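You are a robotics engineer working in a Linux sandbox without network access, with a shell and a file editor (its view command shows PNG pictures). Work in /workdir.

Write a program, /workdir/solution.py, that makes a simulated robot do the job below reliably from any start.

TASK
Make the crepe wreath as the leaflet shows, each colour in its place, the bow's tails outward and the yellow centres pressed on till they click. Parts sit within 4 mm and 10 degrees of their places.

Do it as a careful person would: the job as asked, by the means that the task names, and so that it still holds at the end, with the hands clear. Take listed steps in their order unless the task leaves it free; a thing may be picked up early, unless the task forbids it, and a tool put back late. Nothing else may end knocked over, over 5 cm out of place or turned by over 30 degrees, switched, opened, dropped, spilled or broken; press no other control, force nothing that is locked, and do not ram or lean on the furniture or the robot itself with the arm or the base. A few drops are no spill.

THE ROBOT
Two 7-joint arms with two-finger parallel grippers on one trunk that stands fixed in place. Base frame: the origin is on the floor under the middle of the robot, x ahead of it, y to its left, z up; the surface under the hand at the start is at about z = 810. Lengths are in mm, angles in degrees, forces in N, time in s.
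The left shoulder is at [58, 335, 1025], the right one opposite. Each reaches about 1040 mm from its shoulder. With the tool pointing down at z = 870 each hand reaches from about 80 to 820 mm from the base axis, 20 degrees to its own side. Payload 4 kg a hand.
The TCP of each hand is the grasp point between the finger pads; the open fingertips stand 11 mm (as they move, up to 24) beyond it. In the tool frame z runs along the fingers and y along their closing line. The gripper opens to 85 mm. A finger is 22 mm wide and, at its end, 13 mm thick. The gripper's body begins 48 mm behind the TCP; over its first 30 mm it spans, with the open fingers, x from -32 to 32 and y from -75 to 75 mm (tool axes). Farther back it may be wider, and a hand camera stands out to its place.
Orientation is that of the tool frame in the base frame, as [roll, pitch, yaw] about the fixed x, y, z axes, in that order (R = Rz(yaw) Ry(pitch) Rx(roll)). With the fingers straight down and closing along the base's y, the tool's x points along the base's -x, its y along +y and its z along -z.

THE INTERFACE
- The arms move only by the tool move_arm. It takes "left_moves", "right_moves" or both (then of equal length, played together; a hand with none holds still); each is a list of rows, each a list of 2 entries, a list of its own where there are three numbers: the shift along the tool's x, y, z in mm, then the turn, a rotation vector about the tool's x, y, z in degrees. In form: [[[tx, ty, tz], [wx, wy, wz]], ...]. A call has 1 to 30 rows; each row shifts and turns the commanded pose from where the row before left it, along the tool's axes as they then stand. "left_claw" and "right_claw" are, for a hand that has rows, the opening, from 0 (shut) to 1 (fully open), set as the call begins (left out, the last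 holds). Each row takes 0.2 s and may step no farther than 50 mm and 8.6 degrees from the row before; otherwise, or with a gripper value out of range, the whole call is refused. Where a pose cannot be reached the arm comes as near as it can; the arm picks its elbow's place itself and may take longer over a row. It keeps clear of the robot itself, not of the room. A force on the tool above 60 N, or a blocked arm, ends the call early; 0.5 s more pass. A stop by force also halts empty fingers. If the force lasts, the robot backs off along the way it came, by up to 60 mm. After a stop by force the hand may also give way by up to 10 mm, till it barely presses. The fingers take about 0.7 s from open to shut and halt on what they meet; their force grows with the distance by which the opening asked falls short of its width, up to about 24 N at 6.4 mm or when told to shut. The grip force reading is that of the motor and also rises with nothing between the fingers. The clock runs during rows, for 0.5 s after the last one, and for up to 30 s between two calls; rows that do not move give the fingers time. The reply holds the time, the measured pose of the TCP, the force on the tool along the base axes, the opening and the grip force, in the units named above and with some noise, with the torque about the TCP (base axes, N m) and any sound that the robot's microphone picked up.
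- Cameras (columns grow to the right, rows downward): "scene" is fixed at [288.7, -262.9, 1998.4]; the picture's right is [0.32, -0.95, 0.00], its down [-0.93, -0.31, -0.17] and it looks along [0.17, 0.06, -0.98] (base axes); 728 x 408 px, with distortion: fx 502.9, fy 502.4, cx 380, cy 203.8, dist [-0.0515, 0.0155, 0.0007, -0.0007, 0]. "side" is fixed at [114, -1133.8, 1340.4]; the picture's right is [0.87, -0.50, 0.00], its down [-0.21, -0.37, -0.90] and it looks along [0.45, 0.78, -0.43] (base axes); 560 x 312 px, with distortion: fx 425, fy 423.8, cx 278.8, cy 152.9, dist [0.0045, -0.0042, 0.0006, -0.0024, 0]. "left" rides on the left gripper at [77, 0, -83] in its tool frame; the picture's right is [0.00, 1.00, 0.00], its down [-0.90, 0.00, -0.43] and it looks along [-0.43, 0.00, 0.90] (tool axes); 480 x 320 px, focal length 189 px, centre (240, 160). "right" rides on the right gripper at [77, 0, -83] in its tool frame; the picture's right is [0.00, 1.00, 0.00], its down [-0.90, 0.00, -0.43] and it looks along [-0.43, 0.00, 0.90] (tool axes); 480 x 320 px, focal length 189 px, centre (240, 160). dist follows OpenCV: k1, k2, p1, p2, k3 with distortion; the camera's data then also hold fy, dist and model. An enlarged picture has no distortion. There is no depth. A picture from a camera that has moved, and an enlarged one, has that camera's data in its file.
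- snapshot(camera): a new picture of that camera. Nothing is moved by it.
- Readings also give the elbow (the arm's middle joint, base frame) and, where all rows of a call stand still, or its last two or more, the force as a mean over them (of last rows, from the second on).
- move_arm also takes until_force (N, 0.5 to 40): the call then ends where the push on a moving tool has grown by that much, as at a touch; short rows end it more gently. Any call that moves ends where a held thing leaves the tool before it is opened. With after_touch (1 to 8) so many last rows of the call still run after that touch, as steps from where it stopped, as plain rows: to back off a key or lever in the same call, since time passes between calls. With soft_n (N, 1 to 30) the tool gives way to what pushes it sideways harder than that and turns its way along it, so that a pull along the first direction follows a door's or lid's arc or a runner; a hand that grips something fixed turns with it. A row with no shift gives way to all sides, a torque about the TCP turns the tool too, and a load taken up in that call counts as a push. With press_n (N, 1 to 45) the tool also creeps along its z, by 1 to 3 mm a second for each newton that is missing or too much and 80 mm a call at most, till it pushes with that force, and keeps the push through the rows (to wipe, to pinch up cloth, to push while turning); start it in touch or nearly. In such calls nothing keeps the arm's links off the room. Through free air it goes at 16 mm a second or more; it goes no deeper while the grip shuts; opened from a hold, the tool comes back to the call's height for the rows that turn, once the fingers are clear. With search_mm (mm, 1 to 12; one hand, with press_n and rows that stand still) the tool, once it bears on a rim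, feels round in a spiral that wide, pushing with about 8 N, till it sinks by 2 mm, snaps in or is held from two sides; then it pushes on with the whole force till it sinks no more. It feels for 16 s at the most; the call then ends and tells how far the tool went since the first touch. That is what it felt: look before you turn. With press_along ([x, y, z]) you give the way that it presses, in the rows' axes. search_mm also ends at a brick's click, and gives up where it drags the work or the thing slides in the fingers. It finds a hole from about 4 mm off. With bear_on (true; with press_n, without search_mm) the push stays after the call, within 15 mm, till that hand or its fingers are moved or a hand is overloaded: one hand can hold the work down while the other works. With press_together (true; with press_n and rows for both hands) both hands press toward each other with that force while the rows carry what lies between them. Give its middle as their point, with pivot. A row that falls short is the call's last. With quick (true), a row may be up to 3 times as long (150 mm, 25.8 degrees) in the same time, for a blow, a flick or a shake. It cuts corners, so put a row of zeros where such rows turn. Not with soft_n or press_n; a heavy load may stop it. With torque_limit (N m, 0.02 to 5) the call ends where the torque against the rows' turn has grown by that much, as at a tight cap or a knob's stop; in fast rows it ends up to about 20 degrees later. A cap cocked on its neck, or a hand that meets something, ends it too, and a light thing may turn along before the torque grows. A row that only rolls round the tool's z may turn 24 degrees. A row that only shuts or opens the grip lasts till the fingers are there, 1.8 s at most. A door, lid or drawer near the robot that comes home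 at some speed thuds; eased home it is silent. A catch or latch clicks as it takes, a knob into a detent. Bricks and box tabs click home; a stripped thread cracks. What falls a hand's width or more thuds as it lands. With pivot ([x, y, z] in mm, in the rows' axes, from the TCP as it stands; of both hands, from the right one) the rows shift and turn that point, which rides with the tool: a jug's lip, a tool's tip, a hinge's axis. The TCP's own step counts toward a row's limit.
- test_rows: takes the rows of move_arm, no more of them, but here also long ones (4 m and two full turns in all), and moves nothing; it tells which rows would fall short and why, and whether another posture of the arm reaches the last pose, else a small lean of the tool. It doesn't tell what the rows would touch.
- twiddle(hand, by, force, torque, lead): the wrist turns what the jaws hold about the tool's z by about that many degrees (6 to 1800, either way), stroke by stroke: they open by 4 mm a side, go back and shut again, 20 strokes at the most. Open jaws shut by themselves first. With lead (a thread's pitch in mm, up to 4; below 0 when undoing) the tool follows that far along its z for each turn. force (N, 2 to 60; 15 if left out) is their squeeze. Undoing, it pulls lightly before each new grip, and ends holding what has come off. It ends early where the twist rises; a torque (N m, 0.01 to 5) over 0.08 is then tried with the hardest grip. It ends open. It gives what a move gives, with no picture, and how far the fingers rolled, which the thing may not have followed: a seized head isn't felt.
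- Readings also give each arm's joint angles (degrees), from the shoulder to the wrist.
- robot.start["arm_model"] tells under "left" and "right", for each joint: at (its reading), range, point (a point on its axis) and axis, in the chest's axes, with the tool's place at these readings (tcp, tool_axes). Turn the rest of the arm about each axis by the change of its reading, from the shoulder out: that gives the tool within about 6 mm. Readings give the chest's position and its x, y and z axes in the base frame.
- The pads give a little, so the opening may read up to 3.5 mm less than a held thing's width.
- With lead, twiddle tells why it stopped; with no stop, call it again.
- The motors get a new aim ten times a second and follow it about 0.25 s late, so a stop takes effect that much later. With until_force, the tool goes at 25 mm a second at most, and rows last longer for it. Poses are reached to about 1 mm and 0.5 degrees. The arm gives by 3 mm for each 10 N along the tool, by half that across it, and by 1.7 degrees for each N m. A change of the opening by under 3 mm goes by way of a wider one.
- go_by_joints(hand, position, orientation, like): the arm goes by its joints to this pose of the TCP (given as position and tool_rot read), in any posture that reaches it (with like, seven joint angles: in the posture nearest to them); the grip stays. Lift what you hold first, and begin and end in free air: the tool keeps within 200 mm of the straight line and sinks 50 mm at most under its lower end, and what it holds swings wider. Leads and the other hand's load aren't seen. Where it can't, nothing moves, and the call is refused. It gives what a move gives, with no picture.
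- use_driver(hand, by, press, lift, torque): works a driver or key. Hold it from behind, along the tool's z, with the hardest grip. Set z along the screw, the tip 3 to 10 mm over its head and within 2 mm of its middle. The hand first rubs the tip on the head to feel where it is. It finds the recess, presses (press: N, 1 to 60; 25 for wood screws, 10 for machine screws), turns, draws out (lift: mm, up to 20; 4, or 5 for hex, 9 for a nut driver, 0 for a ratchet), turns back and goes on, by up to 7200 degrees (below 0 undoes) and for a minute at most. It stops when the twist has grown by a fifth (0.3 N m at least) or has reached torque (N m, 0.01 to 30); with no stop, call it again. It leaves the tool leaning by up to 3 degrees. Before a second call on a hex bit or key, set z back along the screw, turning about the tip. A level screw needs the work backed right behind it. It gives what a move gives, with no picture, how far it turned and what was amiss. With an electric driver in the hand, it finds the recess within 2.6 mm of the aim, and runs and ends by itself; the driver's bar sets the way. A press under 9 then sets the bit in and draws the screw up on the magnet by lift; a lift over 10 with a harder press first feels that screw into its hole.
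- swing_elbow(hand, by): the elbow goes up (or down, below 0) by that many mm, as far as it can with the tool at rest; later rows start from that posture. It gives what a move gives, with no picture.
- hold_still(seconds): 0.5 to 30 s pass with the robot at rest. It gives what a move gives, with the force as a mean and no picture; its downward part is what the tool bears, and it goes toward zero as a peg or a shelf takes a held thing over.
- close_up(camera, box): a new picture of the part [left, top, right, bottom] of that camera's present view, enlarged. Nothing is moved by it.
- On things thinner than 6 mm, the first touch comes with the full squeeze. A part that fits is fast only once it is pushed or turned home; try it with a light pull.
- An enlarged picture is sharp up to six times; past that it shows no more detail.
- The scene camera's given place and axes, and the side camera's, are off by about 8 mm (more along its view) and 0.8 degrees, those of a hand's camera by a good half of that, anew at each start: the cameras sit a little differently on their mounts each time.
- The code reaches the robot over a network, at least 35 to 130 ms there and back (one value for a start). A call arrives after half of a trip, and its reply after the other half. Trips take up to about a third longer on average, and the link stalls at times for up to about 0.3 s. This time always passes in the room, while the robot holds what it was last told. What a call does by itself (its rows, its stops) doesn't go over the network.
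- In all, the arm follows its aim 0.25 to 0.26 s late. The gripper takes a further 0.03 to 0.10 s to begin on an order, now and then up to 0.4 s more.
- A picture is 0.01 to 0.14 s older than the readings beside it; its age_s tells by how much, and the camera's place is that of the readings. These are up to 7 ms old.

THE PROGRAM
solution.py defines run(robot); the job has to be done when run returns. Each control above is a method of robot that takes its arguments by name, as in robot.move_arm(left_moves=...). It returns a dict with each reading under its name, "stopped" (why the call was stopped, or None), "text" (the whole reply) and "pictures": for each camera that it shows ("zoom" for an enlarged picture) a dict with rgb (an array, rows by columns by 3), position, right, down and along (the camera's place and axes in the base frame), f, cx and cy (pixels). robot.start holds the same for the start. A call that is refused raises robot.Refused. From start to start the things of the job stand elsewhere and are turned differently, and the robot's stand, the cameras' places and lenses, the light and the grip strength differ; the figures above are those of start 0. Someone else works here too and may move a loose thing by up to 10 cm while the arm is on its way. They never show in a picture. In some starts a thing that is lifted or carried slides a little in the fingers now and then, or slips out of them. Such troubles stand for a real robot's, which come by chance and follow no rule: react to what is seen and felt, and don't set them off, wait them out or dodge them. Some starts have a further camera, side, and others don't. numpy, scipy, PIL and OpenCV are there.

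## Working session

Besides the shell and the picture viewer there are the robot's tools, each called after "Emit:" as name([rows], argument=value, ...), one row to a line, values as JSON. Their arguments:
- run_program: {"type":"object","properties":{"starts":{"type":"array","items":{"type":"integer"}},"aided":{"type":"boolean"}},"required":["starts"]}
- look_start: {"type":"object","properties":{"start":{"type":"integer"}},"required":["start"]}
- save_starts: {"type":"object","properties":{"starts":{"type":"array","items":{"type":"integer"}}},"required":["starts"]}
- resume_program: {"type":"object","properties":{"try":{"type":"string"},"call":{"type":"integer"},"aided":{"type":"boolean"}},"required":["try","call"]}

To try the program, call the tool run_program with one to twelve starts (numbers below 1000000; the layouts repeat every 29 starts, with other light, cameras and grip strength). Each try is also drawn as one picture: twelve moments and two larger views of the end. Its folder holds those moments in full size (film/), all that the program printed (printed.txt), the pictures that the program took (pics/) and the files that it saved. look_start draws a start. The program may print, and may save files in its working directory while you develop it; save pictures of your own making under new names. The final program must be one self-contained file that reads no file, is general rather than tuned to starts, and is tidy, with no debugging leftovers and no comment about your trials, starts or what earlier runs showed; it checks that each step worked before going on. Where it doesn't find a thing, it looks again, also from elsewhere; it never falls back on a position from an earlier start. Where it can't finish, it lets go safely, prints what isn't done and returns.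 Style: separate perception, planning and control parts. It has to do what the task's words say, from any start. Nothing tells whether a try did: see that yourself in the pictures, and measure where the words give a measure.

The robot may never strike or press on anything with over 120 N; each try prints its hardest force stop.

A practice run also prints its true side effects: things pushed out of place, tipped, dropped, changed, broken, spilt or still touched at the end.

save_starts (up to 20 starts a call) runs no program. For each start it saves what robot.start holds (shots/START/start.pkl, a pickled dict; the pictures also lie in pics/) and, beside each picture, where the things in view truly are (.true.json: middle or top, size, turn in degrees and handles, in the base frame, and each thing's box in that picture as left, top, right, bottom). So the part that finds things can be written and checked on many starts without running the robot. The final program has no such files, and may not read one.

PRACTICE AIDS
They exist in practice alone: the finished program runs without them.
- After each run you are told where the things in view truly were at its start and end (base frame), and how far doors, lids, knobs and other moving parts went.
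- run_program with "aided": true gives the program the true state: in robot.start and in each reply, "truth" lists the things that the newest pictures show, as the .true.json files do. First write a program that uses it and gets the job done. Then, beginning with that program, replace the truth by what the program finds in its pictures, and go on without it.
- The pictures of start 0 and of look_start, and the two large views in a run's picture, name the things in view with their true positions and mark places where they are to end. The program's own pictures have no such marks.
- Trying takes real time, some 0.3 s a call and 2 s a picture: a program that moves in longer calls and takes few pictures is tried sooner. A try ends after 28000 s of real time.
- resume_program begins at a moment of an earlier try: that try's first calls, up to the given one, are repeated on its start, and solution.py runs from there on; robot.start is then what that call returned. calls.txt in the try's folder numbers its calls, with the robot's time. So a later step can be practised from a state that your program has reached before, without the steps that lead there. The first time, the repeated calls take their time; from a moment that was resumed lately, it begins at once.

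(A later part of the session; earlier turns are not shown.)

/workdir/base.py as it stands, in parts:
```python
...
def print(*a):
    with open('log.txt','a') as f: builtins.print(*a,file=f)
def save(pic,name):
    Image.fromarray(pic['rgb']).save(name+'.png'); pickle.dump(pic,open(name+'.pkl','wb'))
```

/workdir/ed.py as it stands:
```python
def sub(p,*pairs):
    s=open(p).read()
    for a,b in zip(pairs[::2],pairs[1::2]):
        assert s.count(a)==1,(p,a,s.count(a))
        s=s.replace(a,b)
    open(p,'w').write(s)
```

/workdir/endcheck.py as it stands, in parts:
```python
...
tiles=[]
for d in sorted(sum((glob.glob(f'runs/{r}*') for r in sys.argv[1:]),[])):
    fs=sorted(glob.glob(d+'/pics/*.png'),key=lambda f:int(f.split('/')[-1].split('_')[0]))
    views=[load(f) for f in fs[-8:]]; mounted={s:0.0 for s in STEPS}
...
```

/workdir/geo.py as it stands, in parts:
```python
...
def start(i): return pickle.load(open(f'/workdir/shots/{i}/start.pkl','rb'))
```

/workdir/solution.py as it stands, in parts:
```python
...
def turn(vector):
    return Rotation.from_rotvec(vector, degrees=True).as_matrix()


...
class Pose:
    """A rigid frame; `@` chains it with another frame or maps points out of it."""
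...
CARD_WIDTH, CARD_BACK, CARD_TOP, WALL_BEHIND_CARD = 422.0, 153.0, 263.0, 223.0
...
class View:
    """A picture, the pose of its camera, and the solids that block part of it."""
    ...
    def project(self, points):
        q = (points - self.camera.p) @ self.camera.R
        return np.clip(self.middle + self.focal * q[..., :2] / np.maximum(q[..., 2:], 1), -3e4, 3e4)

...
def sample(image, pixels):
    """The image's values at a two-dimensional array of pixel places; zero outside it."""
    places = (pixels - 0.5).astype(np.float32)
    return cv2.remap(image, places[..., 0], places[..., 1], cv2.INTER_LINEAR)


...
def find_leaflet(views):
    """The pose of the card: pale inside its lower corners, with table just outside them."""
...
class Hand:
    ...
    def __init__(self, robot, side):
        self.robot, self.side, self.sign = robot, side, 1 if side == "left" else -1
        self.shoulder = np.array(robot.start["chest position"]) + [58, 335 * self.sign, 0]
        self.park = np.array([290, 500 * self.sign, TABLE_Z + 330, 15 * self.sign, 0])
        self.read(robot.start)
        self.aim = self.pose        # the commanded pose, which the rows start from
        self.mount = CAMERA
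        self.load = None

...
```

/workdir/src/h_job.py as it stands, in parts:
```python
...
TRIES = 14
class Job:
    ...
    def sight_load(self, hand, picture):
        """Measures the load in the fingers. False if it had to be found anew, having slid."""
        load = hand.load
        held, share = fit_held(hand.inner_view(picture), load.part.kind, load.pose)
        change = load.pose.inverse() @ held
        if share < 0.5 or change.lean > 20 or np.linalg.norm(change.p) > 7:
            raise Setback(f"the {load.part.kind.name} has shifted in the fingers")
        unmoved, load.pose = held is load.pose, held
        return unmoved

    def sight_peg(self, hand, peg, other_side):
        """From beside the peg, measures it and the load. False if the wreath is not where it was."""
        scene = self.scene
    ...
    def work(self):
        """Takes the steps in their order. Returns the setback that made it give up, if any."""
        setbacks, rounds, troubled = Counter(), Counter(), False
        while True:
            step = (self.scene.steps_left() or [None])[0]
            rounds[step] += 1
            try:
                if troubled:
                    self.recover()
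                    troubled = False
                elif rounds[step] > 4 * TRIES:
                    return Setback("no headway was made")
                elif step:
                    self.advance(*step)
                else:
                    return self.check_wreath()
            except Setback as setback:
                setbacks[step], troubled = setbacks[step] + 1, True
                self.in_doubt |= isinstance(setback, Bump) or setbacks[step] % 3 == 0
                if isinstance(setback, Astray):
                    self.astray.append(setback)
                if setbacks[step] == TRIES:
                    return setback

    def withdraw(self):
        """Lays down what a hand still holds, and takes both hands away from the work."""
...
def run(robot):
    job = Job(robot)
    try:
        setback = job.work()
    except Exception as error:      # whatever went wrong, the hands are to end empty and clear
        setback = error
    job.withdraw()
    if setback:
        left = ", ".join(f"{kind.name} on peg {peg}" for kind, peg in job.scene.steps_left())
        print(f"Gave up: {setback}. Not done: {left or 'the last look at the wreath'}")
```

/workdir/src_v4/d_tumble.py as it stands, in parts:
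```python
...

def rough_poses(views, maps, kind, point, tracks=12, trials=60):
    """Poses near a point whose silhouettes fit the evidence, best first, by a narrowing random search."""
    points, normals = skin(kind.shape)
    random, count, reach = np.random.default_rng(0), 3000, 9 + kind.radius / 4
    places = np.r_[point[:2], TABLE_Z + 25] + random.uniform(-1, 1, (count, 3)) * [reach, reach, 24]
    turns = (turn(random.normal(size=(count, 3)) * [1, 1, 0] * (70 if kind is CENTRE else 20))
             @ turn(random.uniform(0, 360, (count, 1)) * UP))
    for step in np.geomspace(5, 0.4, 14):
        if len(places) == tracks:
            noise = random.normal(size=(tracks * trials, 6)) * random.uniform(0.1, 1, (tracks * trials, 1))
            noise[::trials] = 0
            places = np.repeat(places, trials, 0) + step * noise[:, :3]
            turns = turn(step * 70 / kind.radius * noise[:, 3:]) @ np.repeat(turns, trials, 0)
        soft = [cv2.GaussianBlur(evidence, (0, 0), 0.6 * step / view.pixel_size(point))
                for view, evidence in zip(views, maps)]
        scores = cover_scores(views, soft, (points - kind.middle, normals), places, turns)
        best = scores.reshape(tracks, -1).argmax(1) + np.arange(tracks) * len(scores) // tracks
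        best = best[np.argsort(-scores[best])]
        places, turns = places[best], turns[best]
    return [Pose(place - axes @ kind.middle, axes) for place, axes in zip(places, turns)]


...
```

View /workdir/m.png

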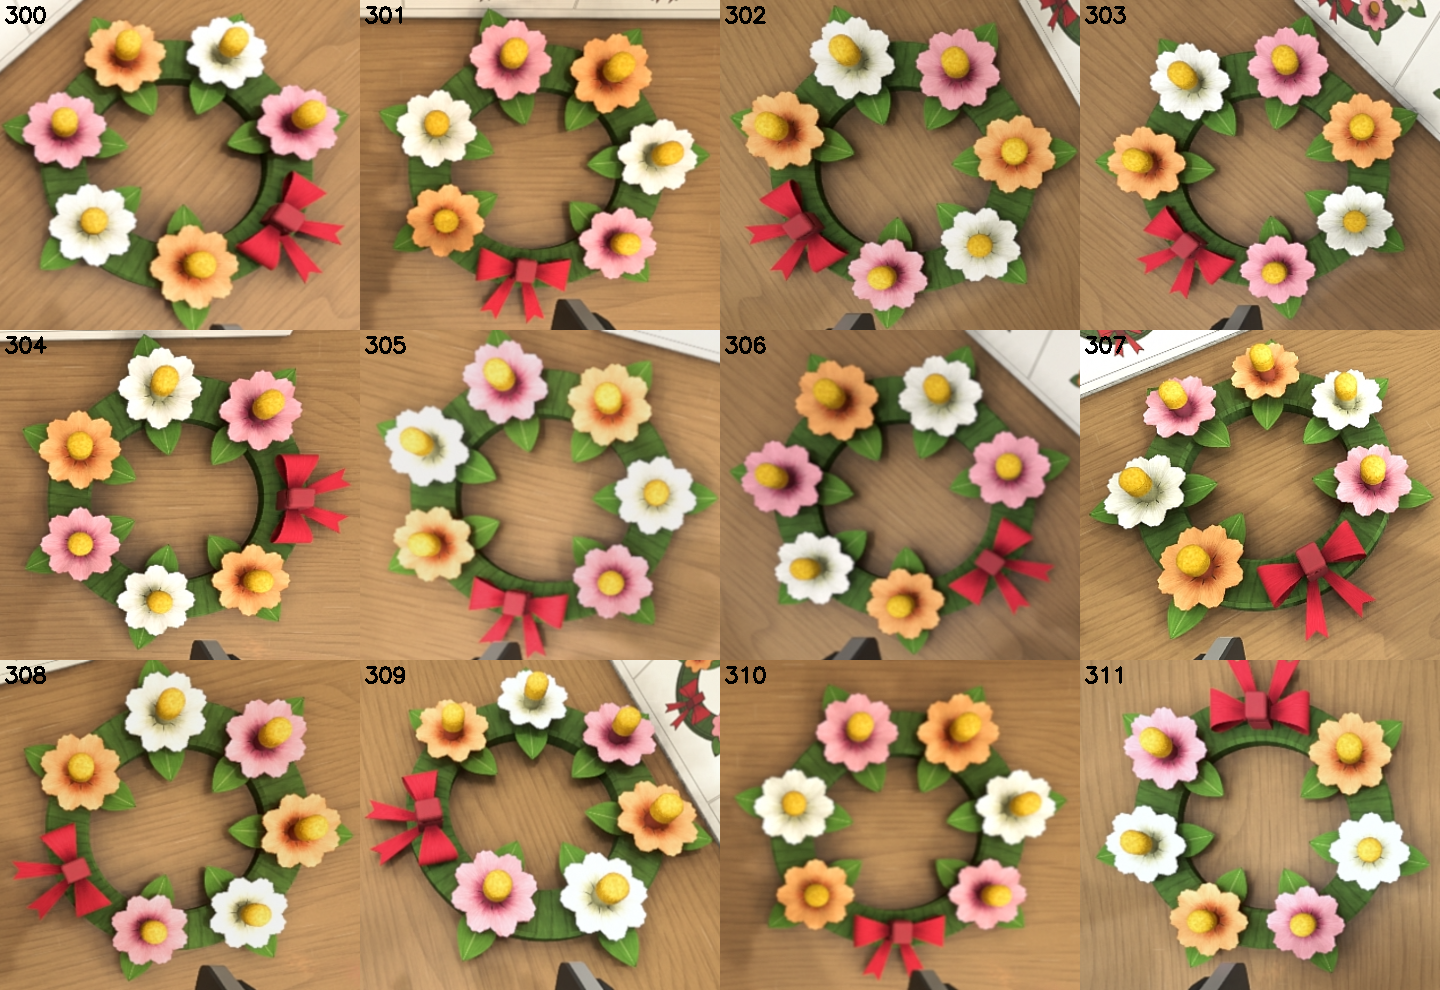

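```bash
cd /workdir; cat > leafcheck.py <<'EOF'
import sys, glob, json, numpy as np, cv2
from PIL import Image
from solution import *
def load(f):
    j=json.load(open(f[:-4]+'.json')); rgb=np.array(Image.open(f).convert('RGB'))
    return View(dict(rgb=rgb,f=j['f'],cx=j['cx'],cy=j['cy']),Pose(j['position'],np.array([j['right'],j['down'],j['along']]).T))
tiles=[]
for d in sorted(sum((glob.glob(f'runs/{r}*') for r in sys.argv[1:]),[])):
    fs=sorted(glob.glob(d+'/pics/*.png'),key=lambda f:int(f.split('/')[-1].split('_')[0]))
    L=[f for f in fs if f.endswith('left.png') and not '000_' in f][:2]+[f for f in fs if f.endswith('right.png') and not '000_' in f][:2]
    sc,pose=find_leaflet([load(f) for f in L])
    s,t=np.meshgrid(np.linspace(0,-211,250),np.linspace(.52,0,190))
    P=pose@np.stack([t*CARD_BACK,s,t*CARD_TOP],-1); best=None
    for f in [f for f in fs if 'zoom' not in f and ('left' in f or 'right' in f)]:
        v=load(f); q=(P[::20,::20]-v.camera.p)@v.camera.R
        if q[...,2].min()<50: continue
        u=v.project(P[[0,0,-1,-1],[0,-1,-1,0]])
        if u.min()<0 or u[:,0].max()>480 or u[:,1].max()>175: continue
        a=cv2.contourArea(u.astype(np.float32))
        if best is None or a>best[0]: best=a,v
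    v=best[1] if best else load(L[3])
    t=sample(v.rgb,v.project(P)).clip(0,255).astype(np.uint8); cv2.putText(t,d.split('start')[1],(4,18),0,.6,(0,0,255),2); tiles.append(t)
while len(tiles)%4: tiles.append(tiles[0]*0)
Image.fromarray(np.vstack([np.hstack(tiles[i:i+4]) for i in range(0,len(tiles),4)])).save('m2.png')
EOF
python leafcheck.py 023
```

```text
(no output)
```

View /workdir/m2.png

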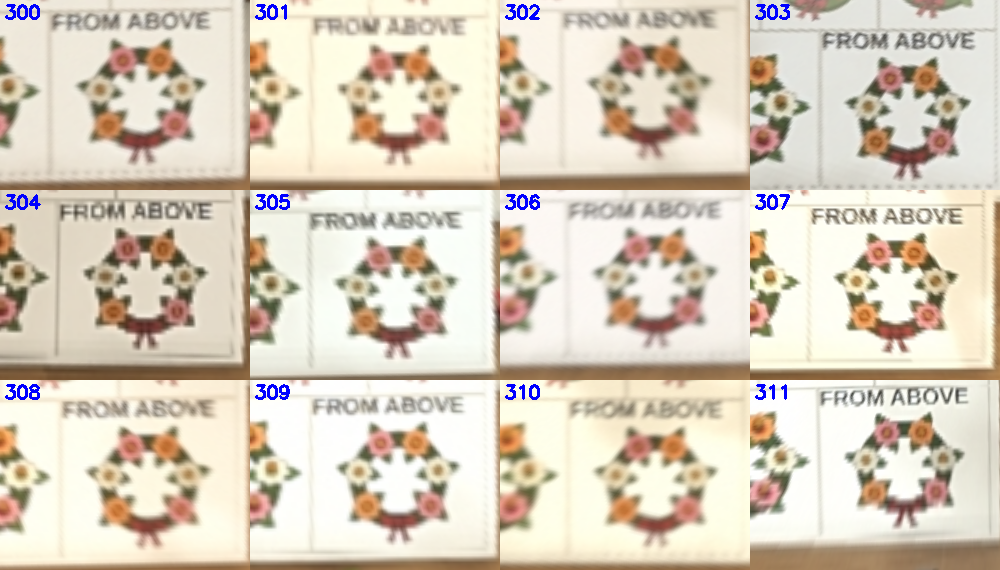

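```bash
cd /workdir; cp solution.py solution_023.py; cat > e4.py <<'EOF'
from ed import sub
sub('src/h_job.py', '''                if setbacks[step] == TRIES:
                    return setback
''', '''                if setbacks[step] == TRIES:
                    return setback
                print(f"Trying again: {setback}.")
''', '''        unmoved, load.pose = held is load.pose, held
        return unmoved
''', '''        unmoved, load.pose = held is load.pose, held
        if not unmoved:
            print(f"Aiming anew: the {load.part.kind.name} sits differently in the fingers.")
        return unmoved
''', '''        print(f"Gave up: {setback}. Not done: {left or 'the last look at the wreath'}")''',
'''        print(f"Gave up: {setback}. Not done: {left or 'the last look at the wreath'}.")''')
sub('src/d_tumble.py', 'tracks=12, trials=60', 'tracks=12, guesses=60',
'''            noise = random.normal(size=(tracks * trials, 6)) * random.uniform(0.1, 1, (tracks * trials, 1))
            noise[::trials] = 0
            places = np.repeat(places, trials, 0) + step * noise[:, :3]
            turns = turn(step * 70 / kind.radius * noise[:, 3:]) @ np.repeat(turns, trials, 0)
''', '''            noise = random.normal(size=(tracks * guesses, 6)) * random.uniform(0.1, 1, (tracks * guesses, 1))
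            noise[::guesses] = 0
            places = np.repeat(places, guesses, 0) + step * noise[:, :3]
            turns = turn(step * 70 / kind.radius * noise[:, 3:]) @ np.repeat(turns, guesses, 0)
''')
EOF
python e4.py; ./build.sh final; awk 'length>110' solution.py; diff solution_023.py solution.py; rm -rf src_v4; cp -r src src_v4; df -h /workdir | tail -1
```

```text
2169 solution.py
729c729
< def rough_poses(views, maps, kind, point, tracks=12, trials=60):
---
> def rough_poses(views, maps, kind, point, tracks=12, guesses=60):
738,741c738,741
<             noise = random.normal(size=(tracks * trials, 6)) * random.uniform(0.1, 1, (tracks * trials, 1))
<             noise[::trials] = 0
<             places = np.repeat(places, trials, 0) + step * noise[:, :3]
<             turns = turn(step * 70 / kind.radius * noise[:, 3:]) @ np.repeat(turns, trials, 0)
---
>             noise = random.normal(size=(tracks * guesses, 6)) * random.uniform(0.1, 1, (tracks * guesses, 1))
>             noise[::guesses] = 0
>             places = np.repeat(places, guesses, 0) + step * noise[:, :3]
>             turns = turn(step * 70 / kind.radius * noise[:, 3:]) @ np.repeat(turns, guesses, 0)
1961a1962,1963
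>         if not unmoved:
>             print(f"Aiming anew: the {load.part.kind.name} sits differently in the fingers.")
2141a2144
>                 print(f"Trying again: {setback}.")
2166c2169
<         print(f"Gave up: {setback}. Not done: {left or 'the last look at the wreath'}")
---
>         print(f"Gave up: {setback}. Not done: {left or 'the last look at the wreath'}.")
/dev/vda        252G  6.8G   75G   9% /
```

Emit:
run_program(starts=[312,313,314,315,316,317,318,319,320,321,322,323], aided=false)

```text
start 312: the program ran to its end; ended at 1064 s after 566 calls; force stops 0; side effects: none; picture: runs/024_start312/film.png
truly, at the start (base frame, mm): wreath ring middle [550.0, -244.0, 832.0], turned -89.0 degrees; leaf pair middle [391.0, -557.0, 814.0], turned 19.0 degrees; pink crepe bloom middle [333.0, -236.0, 816.0], turned 120.0 degrees; leaf pair middle [508.0, -451.0, 814.0], turned -84.0 degrees; white crepe bloom middle [336.0, -76.0, 816.0], turned -167.0 degrees; leaf pair middle [563.0, -444.0, 814.0], turned -86.0 degrees; orange crepe bloom middle [720.0, 187.0, 816.0], turned 161.0 degrees; leaf pair middle [471.0, -679.0, 814.0], turned -141.0 degrees; pink crepe bloom middle [391.0, 187.0, 816.0], turned -108.0 degrees; leaf pair middle [783.0, -768.0, 814.0], turned -21.0 degrees; white crepe bloom middle [543.0, 79.0, 816.0], turned 27.0 degrees; leaf pair middle [315.0, -392.0, 814.0], turned -123.0 degrees; orange crepe bloom middle [500.0, -35.0, 816.0], turned -93.0 degrees; crepe bow middle [669.0, -510.0, 820.0], turned -115.0 degrees; small flower centre middle [594.0, -46.0, 817.0], turned -155.0 degrees; small flower centre middle [665.0, -45.0, 817.0], turned -49.0 degrees
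truly, at the end (base frame, mm): wreath ring middle [552.0, -244.0, 832.0], turned -89.0 degrees; leaf pair middle [492.0, -324.0, 828.0], turned 53.0 degrees; pink crepe bloom middle [642.0, -198.0, 839.0], turned 91.0 degrees; leaf pair middle [577.0, -340.0, 828.0], turned -77.0 degrees; white crepe bloom middle [577.0, -340.0, 839.0], turned 137.0 degrees; leaf pair middle [643.0, -285.0, 828.0], turned -24.0 degrees; orange crepe bloom middle [487.0, -167.0, 839.0], turned 136.0 degrees; leaf pair middle [641.0, -198.0, 828.0], turned -152.0 degrees; pink crepe bloom middle [491.0, -323.0, 839.0], turned -179.0 degrees; leaf pair middle [488.0, -167.0, 828.0], turned -50.0 degrees; white crepe bloom middle [572.0, -146.0, 839.0], turned 1.0 degrees; leaf pair middle [572.0, -145.0, 828.0], turned -102.0 degrees; orange crepe bloom middle [643.0, -285.0, 839.0], turned -134.0 degrees; crepe bow middle [432.0, -246.0, 834.0], turned -179.0 degrees; small flower centre middle [492.0, -323.0, 853.0], turned -174.0 degrees; small flower centre middle [643.0, -285.0, 853.0], turned -90.0 degrees
Aiming anew: the leaf pair sits differently in the fingers.
Trying again: the pink bloom was missed by the fingers.
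Trying again: the right arm fell short.

start 313: the program ran to its end; ended at 903 s after 523 calls; force stops 0; side effects: none; picture: runs/024_start313/film.png
truly, at the start (base frame, mm): wreath ring middle [608.0, -200.0, 832.0], turned -90.0 degrees; leaf pair middle [607.0, -748.0, 814.0], turned 167.0 degrees; pink crepe bloom middle [603.0, 61.0, 816.0], turned -99.0 degrees; leaf pair middle [406.0, -163.0, 814.0], turned 94.0 degrees; white crepe bloom middle [494.0, 130.0, 816.0], turned 174.0 degrees; leaf pair middle [640.0, -461.0, 814.0], turned 117.0 degrees; orange crepe bloom middle [821.0, 125.0, 816.0], turned 106.0 degrees; leaf pair middle [334.0, -231.0, 814.0], turned 81.0 degrees; pink crepe bloom middle [769.0, 308.0, 816.0], turned -60.0 degrees; leaf pair middle [414.0, -616.0, 814.0], turned 109.0 degrees; white crepe bloom middle [711.0, -10.0, 816.0], turned 71.0 degrees; leaf pair middle [635.0, -647.0, 814.0], turned -150.0 degrees; orange crepe bloom middle [499.0, 29.0, 816.0], turned -67.0 degrees; crepe bow middle [870.0, -627.0, 820.0], turned 68.0 degrees; small flower centre middle [727.0, 99.0, 817.0], turned -124.0 degrees; small flower centre middle [463.0, 208.0, 817.0], turned -153.0 degrees
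truly, at the end (base frame, mm): wreath ring middle [608.0, -201.0, 832.0], turned -90.0 degrees; leaf pair middle [699.0, -158.0, 828.0], turned -154.0 degrees; pink crepe bloom middle [546.0, -279.0, 839.0], turned -136.0 degrees; leaf pair middle [631.0, -104.0, 828.0], turned 80.0 degrees; white crepe bloom middle [630.0, -299.0, 839.0], turned 135.0 degrees; leaf pair middle [631.0, -299.0, 828.0], turned 104.0 degrees; orange crepe bloom middle [546.0, -123.0, 839.0], turned 90.0 degrees; leaf pair middle [546.0, -123.0, 828.0], turned 128.0 degrees; pink crepe bloom middle [699.0, -158.0, 839.0], turned -91.0 degrees; leaf pair middle [698.0, -245.0, 828.0], turned 154.0 degrees; white crepe bloom middle [632.0, -104.0, 839.0], turned 45.0 degrees; leaf pair middle [546.0, -279.0, 828.0], turned -128.0 degrees; orange crepe bloom middle [698.0, -245.0, 839.0], turned -91.0 degrees; crepe bow middle [489.0, -200.0, 834.0], turned 180.0 degrees; small flower centre middle [546.0, -123.0, 853.0], turned -145.0 degrees; small flower centre middle [698.0, -245.0, 853.0], turned 149.0 degrees
Trying again: the leaf pair slipped.

start 314: the program ran to its end; ended at 857 s after 501 calls; force stops 0; side effects: none; picture: runs/024_start314/film.png
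truly, at the start (base frame, mm): wreath ring middle [389.0, -253.0, 832.0], turned 153.0 degrees; leaf pair middle [336.0, -488.0, 814.0], turned 84.0 degrees; pink crepe bloom middle [560.0, 17.0, 816.0], turned -112.0 degrees; leaf pair middle [596.0, -332.0, 814.0], turned -75.0 degrees; white crepe bloom middle [329.0, 91.0, 816.0], turned 80.0 degrees; leaf pair middle [785.0, -663.0, 814.0], turned -9.0 degrees; orange crepe bloom middle [669.0, 46.0, 816.0], turned -25.0 degrees; leaf pair middle [375.0, -661.0, 814.0], turned -26.0 degrees; pink crepe bloom middle [788.0, 119.0, 816.0], turned 78.0 degrees; leaf pair middle [585.0, -653.0, 814.0], turned 21.0 degrees; white crepe bloom middle [613.0, -142.0, 816.0], turned 107.0 degrees; leaf pair middle [563.0, -761.0, 814.0], turned 24.0 degrees; orange crepe bloom middle [455.0, -27.0, 816.0], turned -9.0 degrees; crepe bow middle [529.0, -497.0, 820.0], turned -50.0 degrees; small flower centre middle [566.0, 140.0, 817.0], turned -134.0 degrees; small flower centre middle [493.0, 139.0, 817.0], turned 120.0 degrees
truly, at the end (base frame, mm): wreath ring middle [389.0, -252.0, 832.0], turned 153.0 degrees; leaf pair middle [386.0, -352.0, 828.0], turned 87.0 degrees; pink crepe bloom middle [348.0, -161.0, 839.0], turned -162.0 degrees; leaf pair middle [309.0, -312.0, 828.0], turned 37.0 degrees; white crepe bloom middle [292.0, -227.0, 839.0], turned 62.0 degrees; leaf pair middle [487.0, -233.0, 828.0], turned 11.0 degrees; orange crepe bloom middle [487.0, -233.0, 839.0], turned -72.0 degrees; leaf pair middle [465.0, -317.0, 828.0], turned -40.0 degrees; pink crepe bloom middle [386.0, -352.0, 839.0], turned 18.0 degrees; leaf pair middle [292.0, -227.0, 828.0], turned -14.0 degrees; white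 crepe bloom middle [465.0, -317.0, 839.0], turned 107.0 degrees; leaf pair middle [348.0, -161.0, 828.0], turned 115.0 degrees; orange crepe bloom middle [309.0, -313.0, 839.0], turned -28.0 degrees; crepe bow middle [444.0, -146.0, 834.0], turned 63.0 degrees; small flower centre middle [292.0, -227.0, 853.0], turned 167.0 degrees; small flower centre middle [309.0, -312.0, 853.0], turned 81.0 degrees

start 315: the program ran to its end; ended at 888 s after 516 calls; force stops 0; side effects: none; picture: runs/024_start315/film.png
truly, at the start (base frame, mm): wreath ring middle [580.0, -151.0, 832.0], turned -87.0 degrees; leaf pair middle [403.0, -609.0, 814.0], turned -159.0 degrees; pink crepe bloom middle [363.0, 14.0, 816.0], turned -64.0 degrees; leaf pair middle [311.0, -489.0, 814.0], turned 39.0 degrees; white crepe bloom middle [351.0, 207.0, 816.0], turned -56.0 degrees; leaf pair middle [740.0, -588.0, 814.0], turned 2.0 degrees; orange crepe bloom middle [526.0, 282.0, 816.0], turned 137.0 degrees; leaf pair middle [835.0, -478.0, 814.0], turned 6.0 degrees; pink crepe bloom middle [564.0, 159.0, 816.0], turned -55.0 degrees; leaf pair middle [666.0, -421.0, 814.0], turned -178.0 degrees; white crepe bloom middle [787.0, 155.0, 816.0], turned 11.0 degrees; leaf pair middle [357.0, -238.0, 814.0], turned -95.0 degrees; orange crepe bloom middle [526.0, 46.0, 816.0], turned -130.0 degrees; crepe bow middle [548.0, -442.0, 820.0], turned 9.0 degrees; small flower centre middle [675.0, 147.0, 817.0], turned 153.0 degrees; small flower centre middle [650.0, 65.0, 817.0], turned 15.0 degrees
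truly, at the end (base frame, mm): wreath ring middle [583.0, -152.0, 832.0], turned -87.0 degrees; leaf pair middle [676.0, -190.0, 828.0], turned 158.0 degrees; pink crepe bloom middle [525.0, -234.0, 839.0], turned -88.0 degrees; leaf pair middle [671.0, -103.0, 828.0], turned 30.0 degrees; white crepe bloom middle [612.0, -248.0, 839.0], turned -89.0 degrees; leaf pair middle [600.0, -53.0, 828.0], turned 80.0 degrees; orange crepe bloom middle [517.0, -77.0, 839.0], turned 93.0 degrees; leaf pair middle [517.0, -77.0, 828.0], turned -48.0 degrees; pink crepe bloom middle [671.0, -103.0, 839.0], turned -87.0 degrees; leaf pair middle [526.0, -233.0, 828.0], turned -125.0 degrees; white crepe bloom middle [600.0, -53.0, 839.0], turned 5.0 degrees; leaf pair middle [611.0, -248.0, 828.0], turned -74.0 degrees; orange crepe bloom middle [676.0, -190.0, 839.0], turned -177.0 degrees; crepe bow middle [464.0, -158.0, 834.0], turned -177.0 degrees; small flower centre middle [600.0, -53.0, 853.0], turned 131.0 degrees; small flower centre middle [517.0, -77.0, 853.0], turned -5.0 degrees
Trying again: the white bloom was missed by the fingers.

start 316: the program ran to its end; ended at 909 s after 497 calls; force stops 0; side effects: none; picture: runs/024_start316/film.png
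truly, at the start (base frame, mm): wreath ring middle [391.0, -331.0, 832.0], turned 83.0 degrees; leaf pair middle [655.0, -538.0, 814.0], turned 120.0 degrees; pink crepe bloom middle [663.0, -78.0, 816.0], turned -68.0 degrees; leaf pair middle [330.0, -560.0, 814.0], turned 90.0 degrees; white crepe bloom middle [531.0, -72.0, 816.0], turned 10.0 degrees; leaf pair middle [431.0, -536.0, 814.0], turned -126.0 degrees; orange crepe bloom middle [738.0, 37.0, 816.0], turned -18.0 degrees; leaf pair middle [420.0, -788.0, 814.0], turned 129.0 degrees; pink crepe bloom middle [607.0, 41.0, 816.0], turned -28.0 degrees; leaf pair middle [625.0, -672.0, 814.0], turned -97.0 degrees; white crepe bloom middle [496.0, 68.0, 816.0], turned 111.0 degrees; leaf pair middle [838.0, -664.0, 814.0], turned 129.0 degrees; orange crepe bloom middle [334.0, -129.0, 816.0], turned -98.0 degrees; crepe bow middle [616.0, -231.0, 820.0], turned -62.0 degrees; small flower centre middle [364.0, -33.0, 817.0], turned -41.0 degrees; small flower centre middle [755.0, 163.0, 817.0], turned 162.0 degrees
truly, at the end (base frame, mm): wreath ring middle [391.0, -331.0, 832.0], turned 83.0 degrees; leaf pair middle [297.0, -363.0, 828.0], turned -161.0 degrees; pink crepe bloom middle [463.0, -261.0, 839.0], turned -98.0 degrees; leaf pair middle [357.0, -425.0, 828.0], turned 70.0 degrees; white crepe bloom middle [382.0, -231.0, 839.0], turned -8.0 degrees; leaf pair middle [381.0, -231.0, 828.0], turned -84.0 degrees; orange crepe bloom middle [444.0, -416.0, 839.0], turned -97.0 degrees; leaf pair middle [463.0, -261.0, 828.0], turned -136.0 degrees; pink crepe bloom middle [297.0, -363.0, 839.0], turned -52.0 degrees; leaf pair middle [307.0, -277.0, 828.0], turned 147.0 degrees;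 white crepe bloom middle [357.0, -425.0, 839.0], turned 39.0 degrees; leaf pair middle [444.0, -417.0, 828.0], turned 121.0 degrees; orange crepe bloom middle [307.0, -277.0, 839.0], turned -96.0 degrees; crepe bow middle [511.0, -345.0, 834.0], turned -7.0 degrees; small flower centre middle [463.0, -261.0, 853.0], turned -65.0 degrees; small flower centre middle [297.0, -363.0, 853.0], turned 108.0 degrees

start 317: the program ran to its end; ended at 846 s after 502 calls; force stops 0; side effects: none; picture: runs/024_start317/film.png
truly, at the start (base frame, mm): wreath ring middle [558.0, -250.0, 832.0], turned -90.0 degrees; leaf pair middle [344.0, -467.0, 814.0], turned -21.0 degrees; pink crepe bloom middle [372.0, -210.0, 816.0], turned -77.0 degrees; leaf pair middle [371.0, -613.0, 814.0], turned -64.0 degrees; white crepe bloom middle [444.0, 99.0, 816.0], turned -18.0 degrees; leaf pair middle [598.0, -471.0, 814.0], turned -87.0 degrees; orange crepe bloom middle [574.0, 17.0, 816.0], turned -158.0 degrees; leaf pair middle [422.0, -761.0, 814.0], turned 168.0 degrees; pink crepe bloom middle [701.0, 167.0, 816.0], turned -176.0 degrees; leaf pair middle [504.0, -604.0, 814.0], turned -31.0 degrees; white crepe bloom middle [420.0, -47.0, 816.0], turned -110.0 degrees; leaf pair middle [564.0, -733.0, 814.0], turned 93.0 degrees; orange crepe bloom middle [676.0, 272.0, 816.0], turned 114.0 degrees; crepe bow middle [760.0, -517.0, 820.0], turned -4.0 degrees; small flower centre middle [665.0, -43.0, 817.0], turned -119.0 degrees; small flower centre middle [573.0, 140.0, 817.0], turned 157.0 degrees
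truly, at the end (base frame, mm): wreath ring middle [559.0, -247.0, 832.0], turned -91.0 degrees; leaf pair middle [650.0, -205.0, 828.0], turned 24.0 degrees; pink crepe bloom middle [496.0, -324.0, 839.0], turned -90.0 degrees; leaf pair middle [649.0, -291.0, 828.0], turned -26.0 degrees; white crepe bloom middle [581.0, -345.0, 839.0], turned -90.0 degrees; leaf pair middle [581.0, -345.0, 828.0], turned -79.0 degrees; orange crepe bloom middle [649.0, -291.0, 839.0], turned 180.0 degrees; leaf pair middle [583.0, -149.0, 828.0], turned -103.0 degrees; pink crepe bloom middle [650.0, -205.0, 839.0], turned -180.0 degrees; leaf pair middle [496.0, -324.0, 828.0], turned 51.0 degrees; white crepe bloom middle [582.0, -149.0, 839.0], turned -136.0 degrees; leaf pair middle [498.0, -168.0, 828.0], turned 128.0 degrees; orange crepe bloom middle [497.0, -168.0, 839.0], turned 90.0 degrees; crepe bow middle [439.0, -246.0, 834.0], turned 180.0 degrees; small flower centre middle [498.0, -168.0, 853.0], turned -141.0 degrees; small flower centre middle [582.0, -150.0, 853.0], turned 128.0 degrees

start 318: the program ran to its end; ended at 875 s after 521 calls; force stops 0; side effects: none; picture: runs/024_start318/film.png
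truly, at the start (base frame, mm): wreath ring middle [566.0, -214.0, 832.0], turned -102.0 degrees; leaf pair middle [308.0, -622.0, 814.0], turned -126.0 degrees; pink crepe bloom middle [567.0, -1.0, 816.0], turned -51.0 degrees; leaf pair middle [314.0, -296.0, 814.0], turned 5.0 degrees; white crepe bloom middle [338.0, 89.0, 816.0], turned -167.0 degrees; leaf pair middle [791.0, -504.0, 814.0], turned 81.0 degrees; orange crepe bloom middle [668.0, 304.0, 816.0], turned -87.0 degrees; leaf pair middle [463.0, -596.0, 814.0], turned 119.0 degrees; pink crepe bloom middle [536.0, 108.0, 816.0], turned 13.0 degrees; leaf pair middle [240.0, -413.0, 814.0], turned -11.0 degrees; white crepe bloom middle [692.0, 135.0, 816.0], turned 162.0 degrees; leaf pair middle [572.0, -575.0, 814.0], turned 111.0 degrees; orange crepe bloom middle [329.0, -171.0, 816.0], turned 141.0 degrees; crepe bow middle [587.0, -450.0, 820.0], turned 167.0 degrees; small flower centre middle [573.0, 256.0, 817.0], turned 173.0 degrees; small flower centre middle [329.0, -61.0, 817.0], turned -25.0 degrees
truly, at the end (base frame, mm): wreath ring middle [569.0, -215.0, 832.0], turned -102.0 degrees; leaf pair middle [571.0, -314.0, 828.0], turned -89.0 degrees; pink crepe bloom middle [492.0, -278.0, 839.0], turned -55.0 degrees; leaf pair middle [612.0, -124.0, 828.0], turned 65.0 degrees; white crepe bloom middle [570.0, -315.0, 839.0], turned 124.0 degrees; leaf pair middle [667.0, -191.0, 828.0], turned -165.0 degrees; orange crepe bloom middle [525.0, -126.0, 839.0], turned -147.0 degrees; leaf pair middle [492.0, -278.0, 828.0], turned -141.0 degrees; pink crepe bloom middle [666.0, -191.0, 839.0], turned -12.0 degrees; leaf pair middle [525.0, -126.0, 828.0], turned 117.0 degrees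; white crepe bloom middle [611.0, -124.0, 839.0], turned 123.0 degrees; leaf pair middle [649.0, -276.0, 828.0], turned 142.0 degrees; orange crepe bloom middle [648.0, -276.0, 839.0], turned 122.0 degrees; crepe bow middle [452.0, -190.0, 834.0], turned 168.0 degrees; small flower centre middle [525.0, -125.0, 853.0], turned 139.0 degrees; small flower centre middle [570.0, -315.0, 853.0], turned -70.0 degrees
Aiming anew: the leaf pair sits differently in the fingers.
Trying again: the leaf pair was missed by the fingers.

start 319: the program ran to its end; ended at 883 s after 516 calls; force stops 0; side effects: none; picture: runs/024_start319/film.png
truly, at the start (base frame, mm): wreath ring middle [544.0, -205.0, 832.0], turned -92.0 degrees; leaf pair middle [280.0, -340.0, 814.0], turned 81.0 degrees; pink crepe bloom middle [511.0, 8.0, 816.0], turned -102.0 degrees; leaf pair middle [450.0, -421.0, 814.0], turned -138.0 degrees; white crepe bloom middle [511.0, 144.0, 816.0], turned -83.0 degrees; leaf pair middle [719.0, -736.0, 814.0], turned -5.0 degrees; orange crepe bloom middle [666.0, 148.0, 816.0], turned -82.0 degrees; leaf pair middle [657.0, -570.0, 814.0], turned -53.0 degrees; pink crepe bloom middle [582.0, 239.0, 816.0], turned 3.0 degrees; leaf pair middle [811.0, -496.0, 814.0], turned 117.0 degrees; white crepe bloom middle [634.0, 45.0, 816.0], turned -4.0 degrees; leaf pair middle [537.0, -556.0, 814.0], turned -111.0 degrees; orange crepe bloom middle [357.0, -77.0, 816.0], turned 90.0 degrees; crepe bow middle [580.0, -425.0, 820.0], turned -173.0 degrees; small flower centre middle [311.0, 188.0, 817.0], turned -7.0 degrees; small flower centre middle [374.0, 88.0, 817.0], turned -105.0 degrees
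truly, at the end (base frame, mm): wreath ring middle [545.0, -204.0, 832.0], turned -92.0 degrees; leaf pair middle [570.0, -108.0, 828.0], turned 76.0 degrees; pink crepe bloom middle [480.0, -281.0, 839.0], turned -137.0 degrees; leaf pair middle [634.0, -250.0, 828.0], turned 153.0 degrees; white crepe bloom middle [564.0, -302.0, 839.0], turned -137.0 degrees; leaf pair middle [636.0, -164.0, 828.0], turned 24.0 degrees; orange crepe bloom middle [484.0, -125.0, 839.0], turned -93.0 degrees; leaf pair middle [480.0, -281.0, 828.0], turned 50.0 degrees; pink crepe bloom middle [636.0, -164.0, 839.0], turned -46.0 degrees; leaf pair middle [485.0, -125.0, 828.0], turned 127.0 degrees; white crepe bloom middle [569.0, -107.0, 839.0], turned -3.0 degrees; leaf pair middle [565.0, -302.0, 828.0], turned -79.0 degrees; orange crepe bloom middle [634.0, -251.0, 839.0], turned 43.0 degrees; crepe bow middle [425.0, -202.0, 834.0], turned 178.0 degrees; small flower centre middle [564.0, -303.0, 853.0], turned -72.0 degrees; small flower centre middle [634.0, -250.0, 853.0], turned -163.0 degrees
Trying again: the leaf pair was missed by the fingers.

start 320: the program ran to its end; ended at 880 s after 514 calls; force stops 0; side effects: none; picture: runs/024_start320/film.png
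truly, at the start (base frame, mm): wreath ring middle [575.0, -302.0, 832.0], turned -93.0 degrees; leaf pair middle [391.0, -447.0, 814.0], turned -115.0 degrees; pink crepe bloom middle [400.0, -94.0, 816.0], turned -71.0 degrees; leaf pair middle [492.0, -540.0, 814.0], turned -89.0 degrees; white crepe bloom middle [528.0, 80.0, 816.0], turned 85.0 degrees; leaf pair middle [572.0, -501.0, 814.0], turned -116.0 degrees; orange crepe bloom middle [638.0, 24.0, 816.0], turned 81.0 degrees; leaf pair middle [253.0, -571.0, 814.0], turned -64.0 degrees; pink crepe bloom middle [700.0, 168.0, 816.0], turned -151.0 degrees; leaf pair middle [393.0, -774.0, 814.0], turned -170.0 degrees; white crepe bloom middle [625.0, -88.0, 816.0], turned 27.0 degrees; leaf pair middle [596.0, -846.0, 814.0], turned -168.0 degrees; orange crepe bloom middle [540.0, 207.0, 816.0], turned 179.0 degrees; crepe bow middle [687.0, -575.0, 820.0], turned 23.0 degrees; small flower centre middle [508.0, -49.0, 817.0], turned -97.0 degrees; small flower centre middle [603.0, 143.0, 817.0], turned -21.0 degrees
truly, at the end (base frame, mm): wreath ring middle [577.0, -301.0, 832.0], turned -92.0 degrees; leaf pair middle [669.0, -261.0, 828.0], turned -154.0 degrees; pink crepe bloom middle [512.0, -377.0, 839.0], turned -92.0 degrees; leaf pair middle [604.0, -204.0, 828.0], turned -106.0 degrees; white crepe bloom middle [596.0, -399.0, 839.0], turned 42.0 degrees; leaf pair middle [596.0, -399.0, 828.0], turned -79.0 degrees; orange crepe bloom middle [666.0, -348.0, 839.0], turned 42.0 degrees; leaf pair middle [666.0, -348.0, 828.0], turned -28.0 degrees; pink crepe bloom middle [669.0, -261.0, 839.0], turned 178.0 degrees; leaf pair middle [512.0, -377.0, 828.0], turned -129.0 degrees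; white crepe bloom middle [603.0, -204.0, 839.0], turned -2.0 degrees; leaf pair middle [518.0, -220.0, 828.0], turned -54.0 degrees; orange crepe bloom middle [518.0, -221.0, 839.0], turned 133.0 degrees; crepe bow middle [458.0, -296.0, 834.0], turned 178.0 degrees; small flower centre middle [512.0, -377.0, 853.0], turned -138.0 degrees; small flower centre middle [603.0, -204.0, 853.0], turned -56.0 degrees
Trying again: the leaf pair was missed by the fingers.

start 321: the program ran to its end; ended at 1055 s after 603 calls; force stops 0; side effects: none; picture: runs/024_start321/film.png
truly, at the start (base frame, mm): wreath ring middle [658.0, -200.0, 832.0], turned -90.0 degrees; leaf pair middle [656.0, -372.0, 814.0], turned 171.0 degrees; pink crepe bloom middle [702.0, 191.0, 816.0], turned -149.0 degrees; leaf pair middle [573.0, -698.0, 814.0], turned 160.0 degrees; white crepe bloom middle [459.0, -40.0, 816.0], turned 56.0 degrees; leaf pair middle [757.0, -644.0, 814.0], turned 93.0 degrees; orange crepe bloom middle [928.0, 142.0, 816.0], turned -78.0 degrees; leaf pair middle [459.0, -312.0, 814.0], turned -7.0 degrees; pink crepe bloom middle [576.0, 138.0, 816.0], turned -166.0 degrees; leaf pair middle [601.0, -545.0, 814.0], turned -105.0 degrees; white crepe bloom middle [683.0, 13.0, 816.0], turned -102.0 degrees; leaf pair middle [686.0, -481.0, 814.0], turned -117.0 degrees; orange crepe bloom middle [471.0, -196.0, 816.0], turned -4.0 degrees; crepe bow middle [787.0, -468.0, 820.0], turned 171.0 degrees; small flower centre middle [590.0, -15.0, 817.0], turned 77.0 degrees; small flower centre middle [718.0, 108.0, 817.0], turned -114.0 degrees
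truly, at the end (base frame, mm): wreath ring middle [659.0, -201.0, 832.0], turned -90.0 degrees; leaf pair middle [750.0, -244.0, 828.0], turned 155.0 degrees; pink crepe bloom middle [749.0, -157.0, 839.0], turned -180.0 degrees; leaf pair middle [750.0, -157.0, 828.0], turned -154.0 degrees; white crepe bloom middle [682.0, -298.0, 839.0], turned 45.0 degrees; leaf pair middle [596.0, -123.0, 828.0], turned 130.0 degrees; orange crepe bloom middle [750.0, -244.0, 839.0], turned -179.0 degrees; leaf pair middle [598.0, -280.0, 828.0], turned 52.0 degrees; pink crepe bloom middle [597.0, -280.0, 839.0], turned -179.0 degrees; leaf pair middle [682.0, -298.0, 828.0], turned -78.0 degrees; white crepe bloom middle [681.0, -103.0, 839.0], turned -90.0 degrees; leaf pair middle [681.0, -103.0, 828.0], turned -101.0 degrees; orange crepe bloom middle [597.0, -123.0, 839.0], turned 0.0 degrees; crepe bow middle [539.0, -202.0, 834.0], turned -180.0 degrees; small flower centre middle [750.0, -244.0, 853.0], turned 51.0 degrees; small flower centre middle [596.0, -123.0, 853.0], turned -141.0 degrees
Aiming anew: the pink bloom sits differently in the fingers.

start 322: the program ran to its end; ended at 969 s after 555 calls; force stops 0; side effects: none; picture: runs/024_start322/film.png
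truly, at the start (base frame, mm): wreath ring middle [436.0, -181.0, 832.0], turned 8.0 degrees; leaf pair middle [508.0, -385.0, 814.0], turned 6.0 degrees; pink crepe bloom middle [320.0, 28.0, 816.0], turned 167.0 degrees; leaf pair middle [618.0, -84.0, 814.0], turned 92.0 degrees; white crepe bloom middle [477.0, 216.0, 816.0], turned 76.0 degrees; leaf pair middle [331.0, -440.0, 814.0], turned -105.0 degrees; orange crepe bloom middle [625.0, 52.0, 816.0], turned 35.0 degrees; leaf pair middle [358.0, -572.0, 814.0], turned 51.0 degrees; pink crepe bloom middle [521.0, 346.0, 816.0], turned 78.0 degrees; leaf pair middle [546.0, -491.0, 814.0], turned -136.0 degrees; white crepe bloom middle [690.0, 283.0, 816.0], turned 0.0 degrees; leaf pair middle [643.0, -220.0, 814.0], turned -72.0 degrees; orange crepe bloom middle [475.0, 40.0, 816.0], turned 83.0 degrees; crepe bow middle [862.0, -431.0, 820.0], turned 5.0 degrees; small flower centre middle [446.0, 292.0, 817.0], turned 164.0 degrees; small flower centre middle [687.0, 212.0, 817.0], turned -164.0 degrees
truly, at the end (base frame, mm): wreath ring middle [437.0, -183.0, 832.0], turned 8.0 degrees; leaf pair middle [523.0, -234.0, 828.0], turned -31.0 degrees; pink crepe bloom middle [522.0, -234.0, 839.0], turned 142.0 degrees; leaf pair middle [467.0, -88.0, 828.0], turned 73.0 degrees; white crepe bloom middle [530.0, -147.0, 839.0], turned 53.0 degrees; leaf pair middle [368.0, -256.0, 828.0], turned -132.0 degrees; orange crepe bloom middle [368.0, -256.0, 839.0], turned 10.0 degrees; leaf pair middle [337.0, -175.0, 828.0], turned 175.0 degrees; pink crepe bloom middle [381.0, -100.0, 839.0], turned 6.0 degrees; leaf pair middle [530.0, -148.0, 828.0], turned -159.0 degrees; white crepe bloom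 middle [337.0, -174.0, 839.0], turned -36.0 degrees; leaf pair middle [381.0, -100.0, 828.0], turned -56.0 degrees; orange crepe bloom middle [467.0, -88.0, 839.0], turned 54.0 degrees; crepe bow middle [453.0, -302.0, 834.0], turned -82.0 degrees; small flower centre middle [467.0, -88.0, 853.0], turned 119.0 degrees; small flower centre middle [530.0, -147.0, 853.0], turned 171.0 degrees
Trying again: the leaf pair was missed by the fingers.
Aiming anew: the leaf pair sits differently in the fingers.
Aiming anew: the leaf pair sits differently in the fingers.
Trying again: the leaf pair was missed by the fingers.

start 323: the program ran to its end; ended at 849 s after 519 calls; force stops 0; side effects: none; picture: runs/024_start323/film.png
truly, at the start (base frame, mm): wreath ring middle [645.0, -269.0, 832.0], turned -2.0 degrees; leaf pair middle [457.0, -389.0, 814.0], turned -103.0 degrees; pink crepe bloom middle [524.0, -79.0, 816.0], turned -46.0 degrees; leaf pair middle [555.0, -481.0, 814.0], turned -90.0 degrees; white crepe bloom middle [509.0, 67.0, 816.0], turned 18.0 degrees; leaf pair middle [629.0, -487.0, 814.0], turned 91.0 degrees; orange crepe bloom middle [713.0, 65.0, 816.0], turned -56.0 degrees; leaf pair middle [739.0, -643.0, 814.0], turned 84.0 degrees; pink crepe bloom middle [634.0, 267.0, 816.0], turned 46.0 degrees; leaf pair middle [632.0, -767.0, 814.0], turned -29.0 degrees; white crepe bloom middle [700.0, -51.0, 816.0], turned -32.0 degrees; leaf pair middle [627.0, -615.0, 814.0], turned -148.0 degrees; orange crepe bloom middle [367.0, -87.0, 816.0], turned -114.0 degrees; crepe bow middle [728.0, -496.0, 820.0], turned 97.0 degrees; small flower centre middle [515.0, 212.0, 817.0], turned 161.0 degrees; small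 flower centre middle [792.0, 155.0, 817.0], turned 79.0 degrees
truly, at the end (base frame, mm): wreath ring middle [645.0, -269.0, 832.0], turned -2.0 degrees; leaf pair middle [549.0, -244.0, 828.0], turned -17.0 degrees; pink crepe bloom middle [721.0, -334.0, 839.0], turned -92.0 degrees; leaf pair middle [722.0, -334.0, 828.0], turned -42.0 degrees; white crepe bloom middle [744.0, -250.0, 840.0], turned 0.0 degrees; leaf pair middle [605.0, -177.0, 828.0], turned 113.0 degrees; orange crepe bloom middle [565.0, -328.0, 839.0], turned -92.0 degrees; leaf pair middle [565.0, -329.0, 828.0], turned 36.0 degrees; pink crepe bloom middle [605.0, -177.0, 839.0], turned -2.0 degrees; leaf pair middle [743.0, -250.0, 829.0], turned 14.0 degrees; white crepe bloom middle [549.0, -244.0, 839.0], turned -48.0 degrees; leaf pair middle [692.0, -180.0, 828.0], turned -117.0 degrees; orange crepe bloom middle [692.0, -180.0, 839.0], turned -138.0 degrees; crepe bow middle [641.0, -389.0, 834.0], turned -92.0 degrees; small flower centre middle [549.0, -243.0, 853.0], turned 127.0 degrees; small flower centre middle [565.0, -328.0, 853.0], turned 41.0 degrees
```

```bash
cd /workdir; python endcheck.py 024; cat > misses.py <<'EOF'
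import sys,re,glob
for d in sys.argv[1:]:
    L=[l.split() for l in open(f'runs/{d}/calls.txt')]; L=[l for l in L if l and l[0].isdigit()]
    s=''.join({'move_arm':'m','snapshot':'S','close_up':'z'}.get(l[3],'e') for l in L)
    print(d, [(m.start()+1,L[m.start()][1]) for m in re.finditer(r'S(m+z){3}',s) if m.start()>40 and re.search(r'Sz+m+$',s[:m.start()])])
EOF
python misses.py 024_start312 024_start313 024_start315 024_start318 024_start319 024_start320 024_start322
```

```text
024_start312 fit 0.43 -0.3mm/+0deg +0.2mm/+2deg +0.4mm/+0deg +1.1mm/+0deg +0.4mm/-0deg -0.2mm/+0deg 
024_start313 fit 0.64 +0.3mm/-1deg -0.3mm/+0deg -0.3mm/-1deg +0.6mm/-1deg +1.2mm/-0deg -0.3mm/+1deg 
024_start314 fit 0.50 +0.0mm/+0deg -0.1mm/-1deg +0.7mm/-1deg +0.8mm/+0deg +0.4mm/-0deg +1.0mm/+0deg 
024_start315 fit 0.48 -0.3mm/-1deg +0.7mm/-2deg +1.0mm/-0deg +1.3mm/+0deg +0.4mm/+1deg +0.4mm/+0deg 
024_start316 fit 0.71 +5.1mm/-1deg +5.1mm/-1deg +0.3mm/+1deg -0.3mm/-0deg +0.9mm/+2deg +1.2mm/+1deg 
024_start317 fit 0.50 +0.6mm/+0deg +0.5mm/-0deg +0.5mm/+0deg +1.0mm/+0deg +0.4mm/-1deg +0.5mm/-2deg 
024_start318 fit 0.92 -0.1mm/+2deg +0.2mm/+1deg -0.2mm/-1deg +0.2mm/+0deg -0.4mm/+0deg +0.7mm/+1deg 
024_start319 fit 0.38 +0.1mm/+0deg -0.0mm/-1deg +0.7mm/-0deg +0.6mm/+0deg -0.2mm/-1deg +0.5mm/-1deg 
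024_start320 fit 0.77 +0.2mm/-0deg +1.0mm/-0deg +0.4mm/-0deg +0.5mm/-0deg +0.1mm/-0deg +1.3mm/-0deg 
024_start321 fit 0.47 -0.4mm/+1deg +0.4mm/-1deg +1.3mm/+0deg -0.0mm/+0deg +0.6mm/-0deg +6.8mm/-0deg 
024_start322 fit 0.75 +0.1mm/-1deg +0.7mm/-0deg +0.1mm/+1deg -0.0mm/-2deg +0.4mm/+1deg +0.9mm/+2deg 
024_start323 fit 0.87 +0.2mm/+0deg +0.6mm/+1deg +0.8mm/-0deg +0.5mm/-0deg -0.5mm/-1deg +0.9mm/+0deg 
024_start312 [(311, '643.4')]
024_start313 [(95, '200.9')]
024_start315 [(304, '555.9')]
024_start318 [(147, '280.2')]
024_start319 [(92, '193.5')]
024_start320 [(169, '316.9')]
024_start322 [(66, '153.8')]
```

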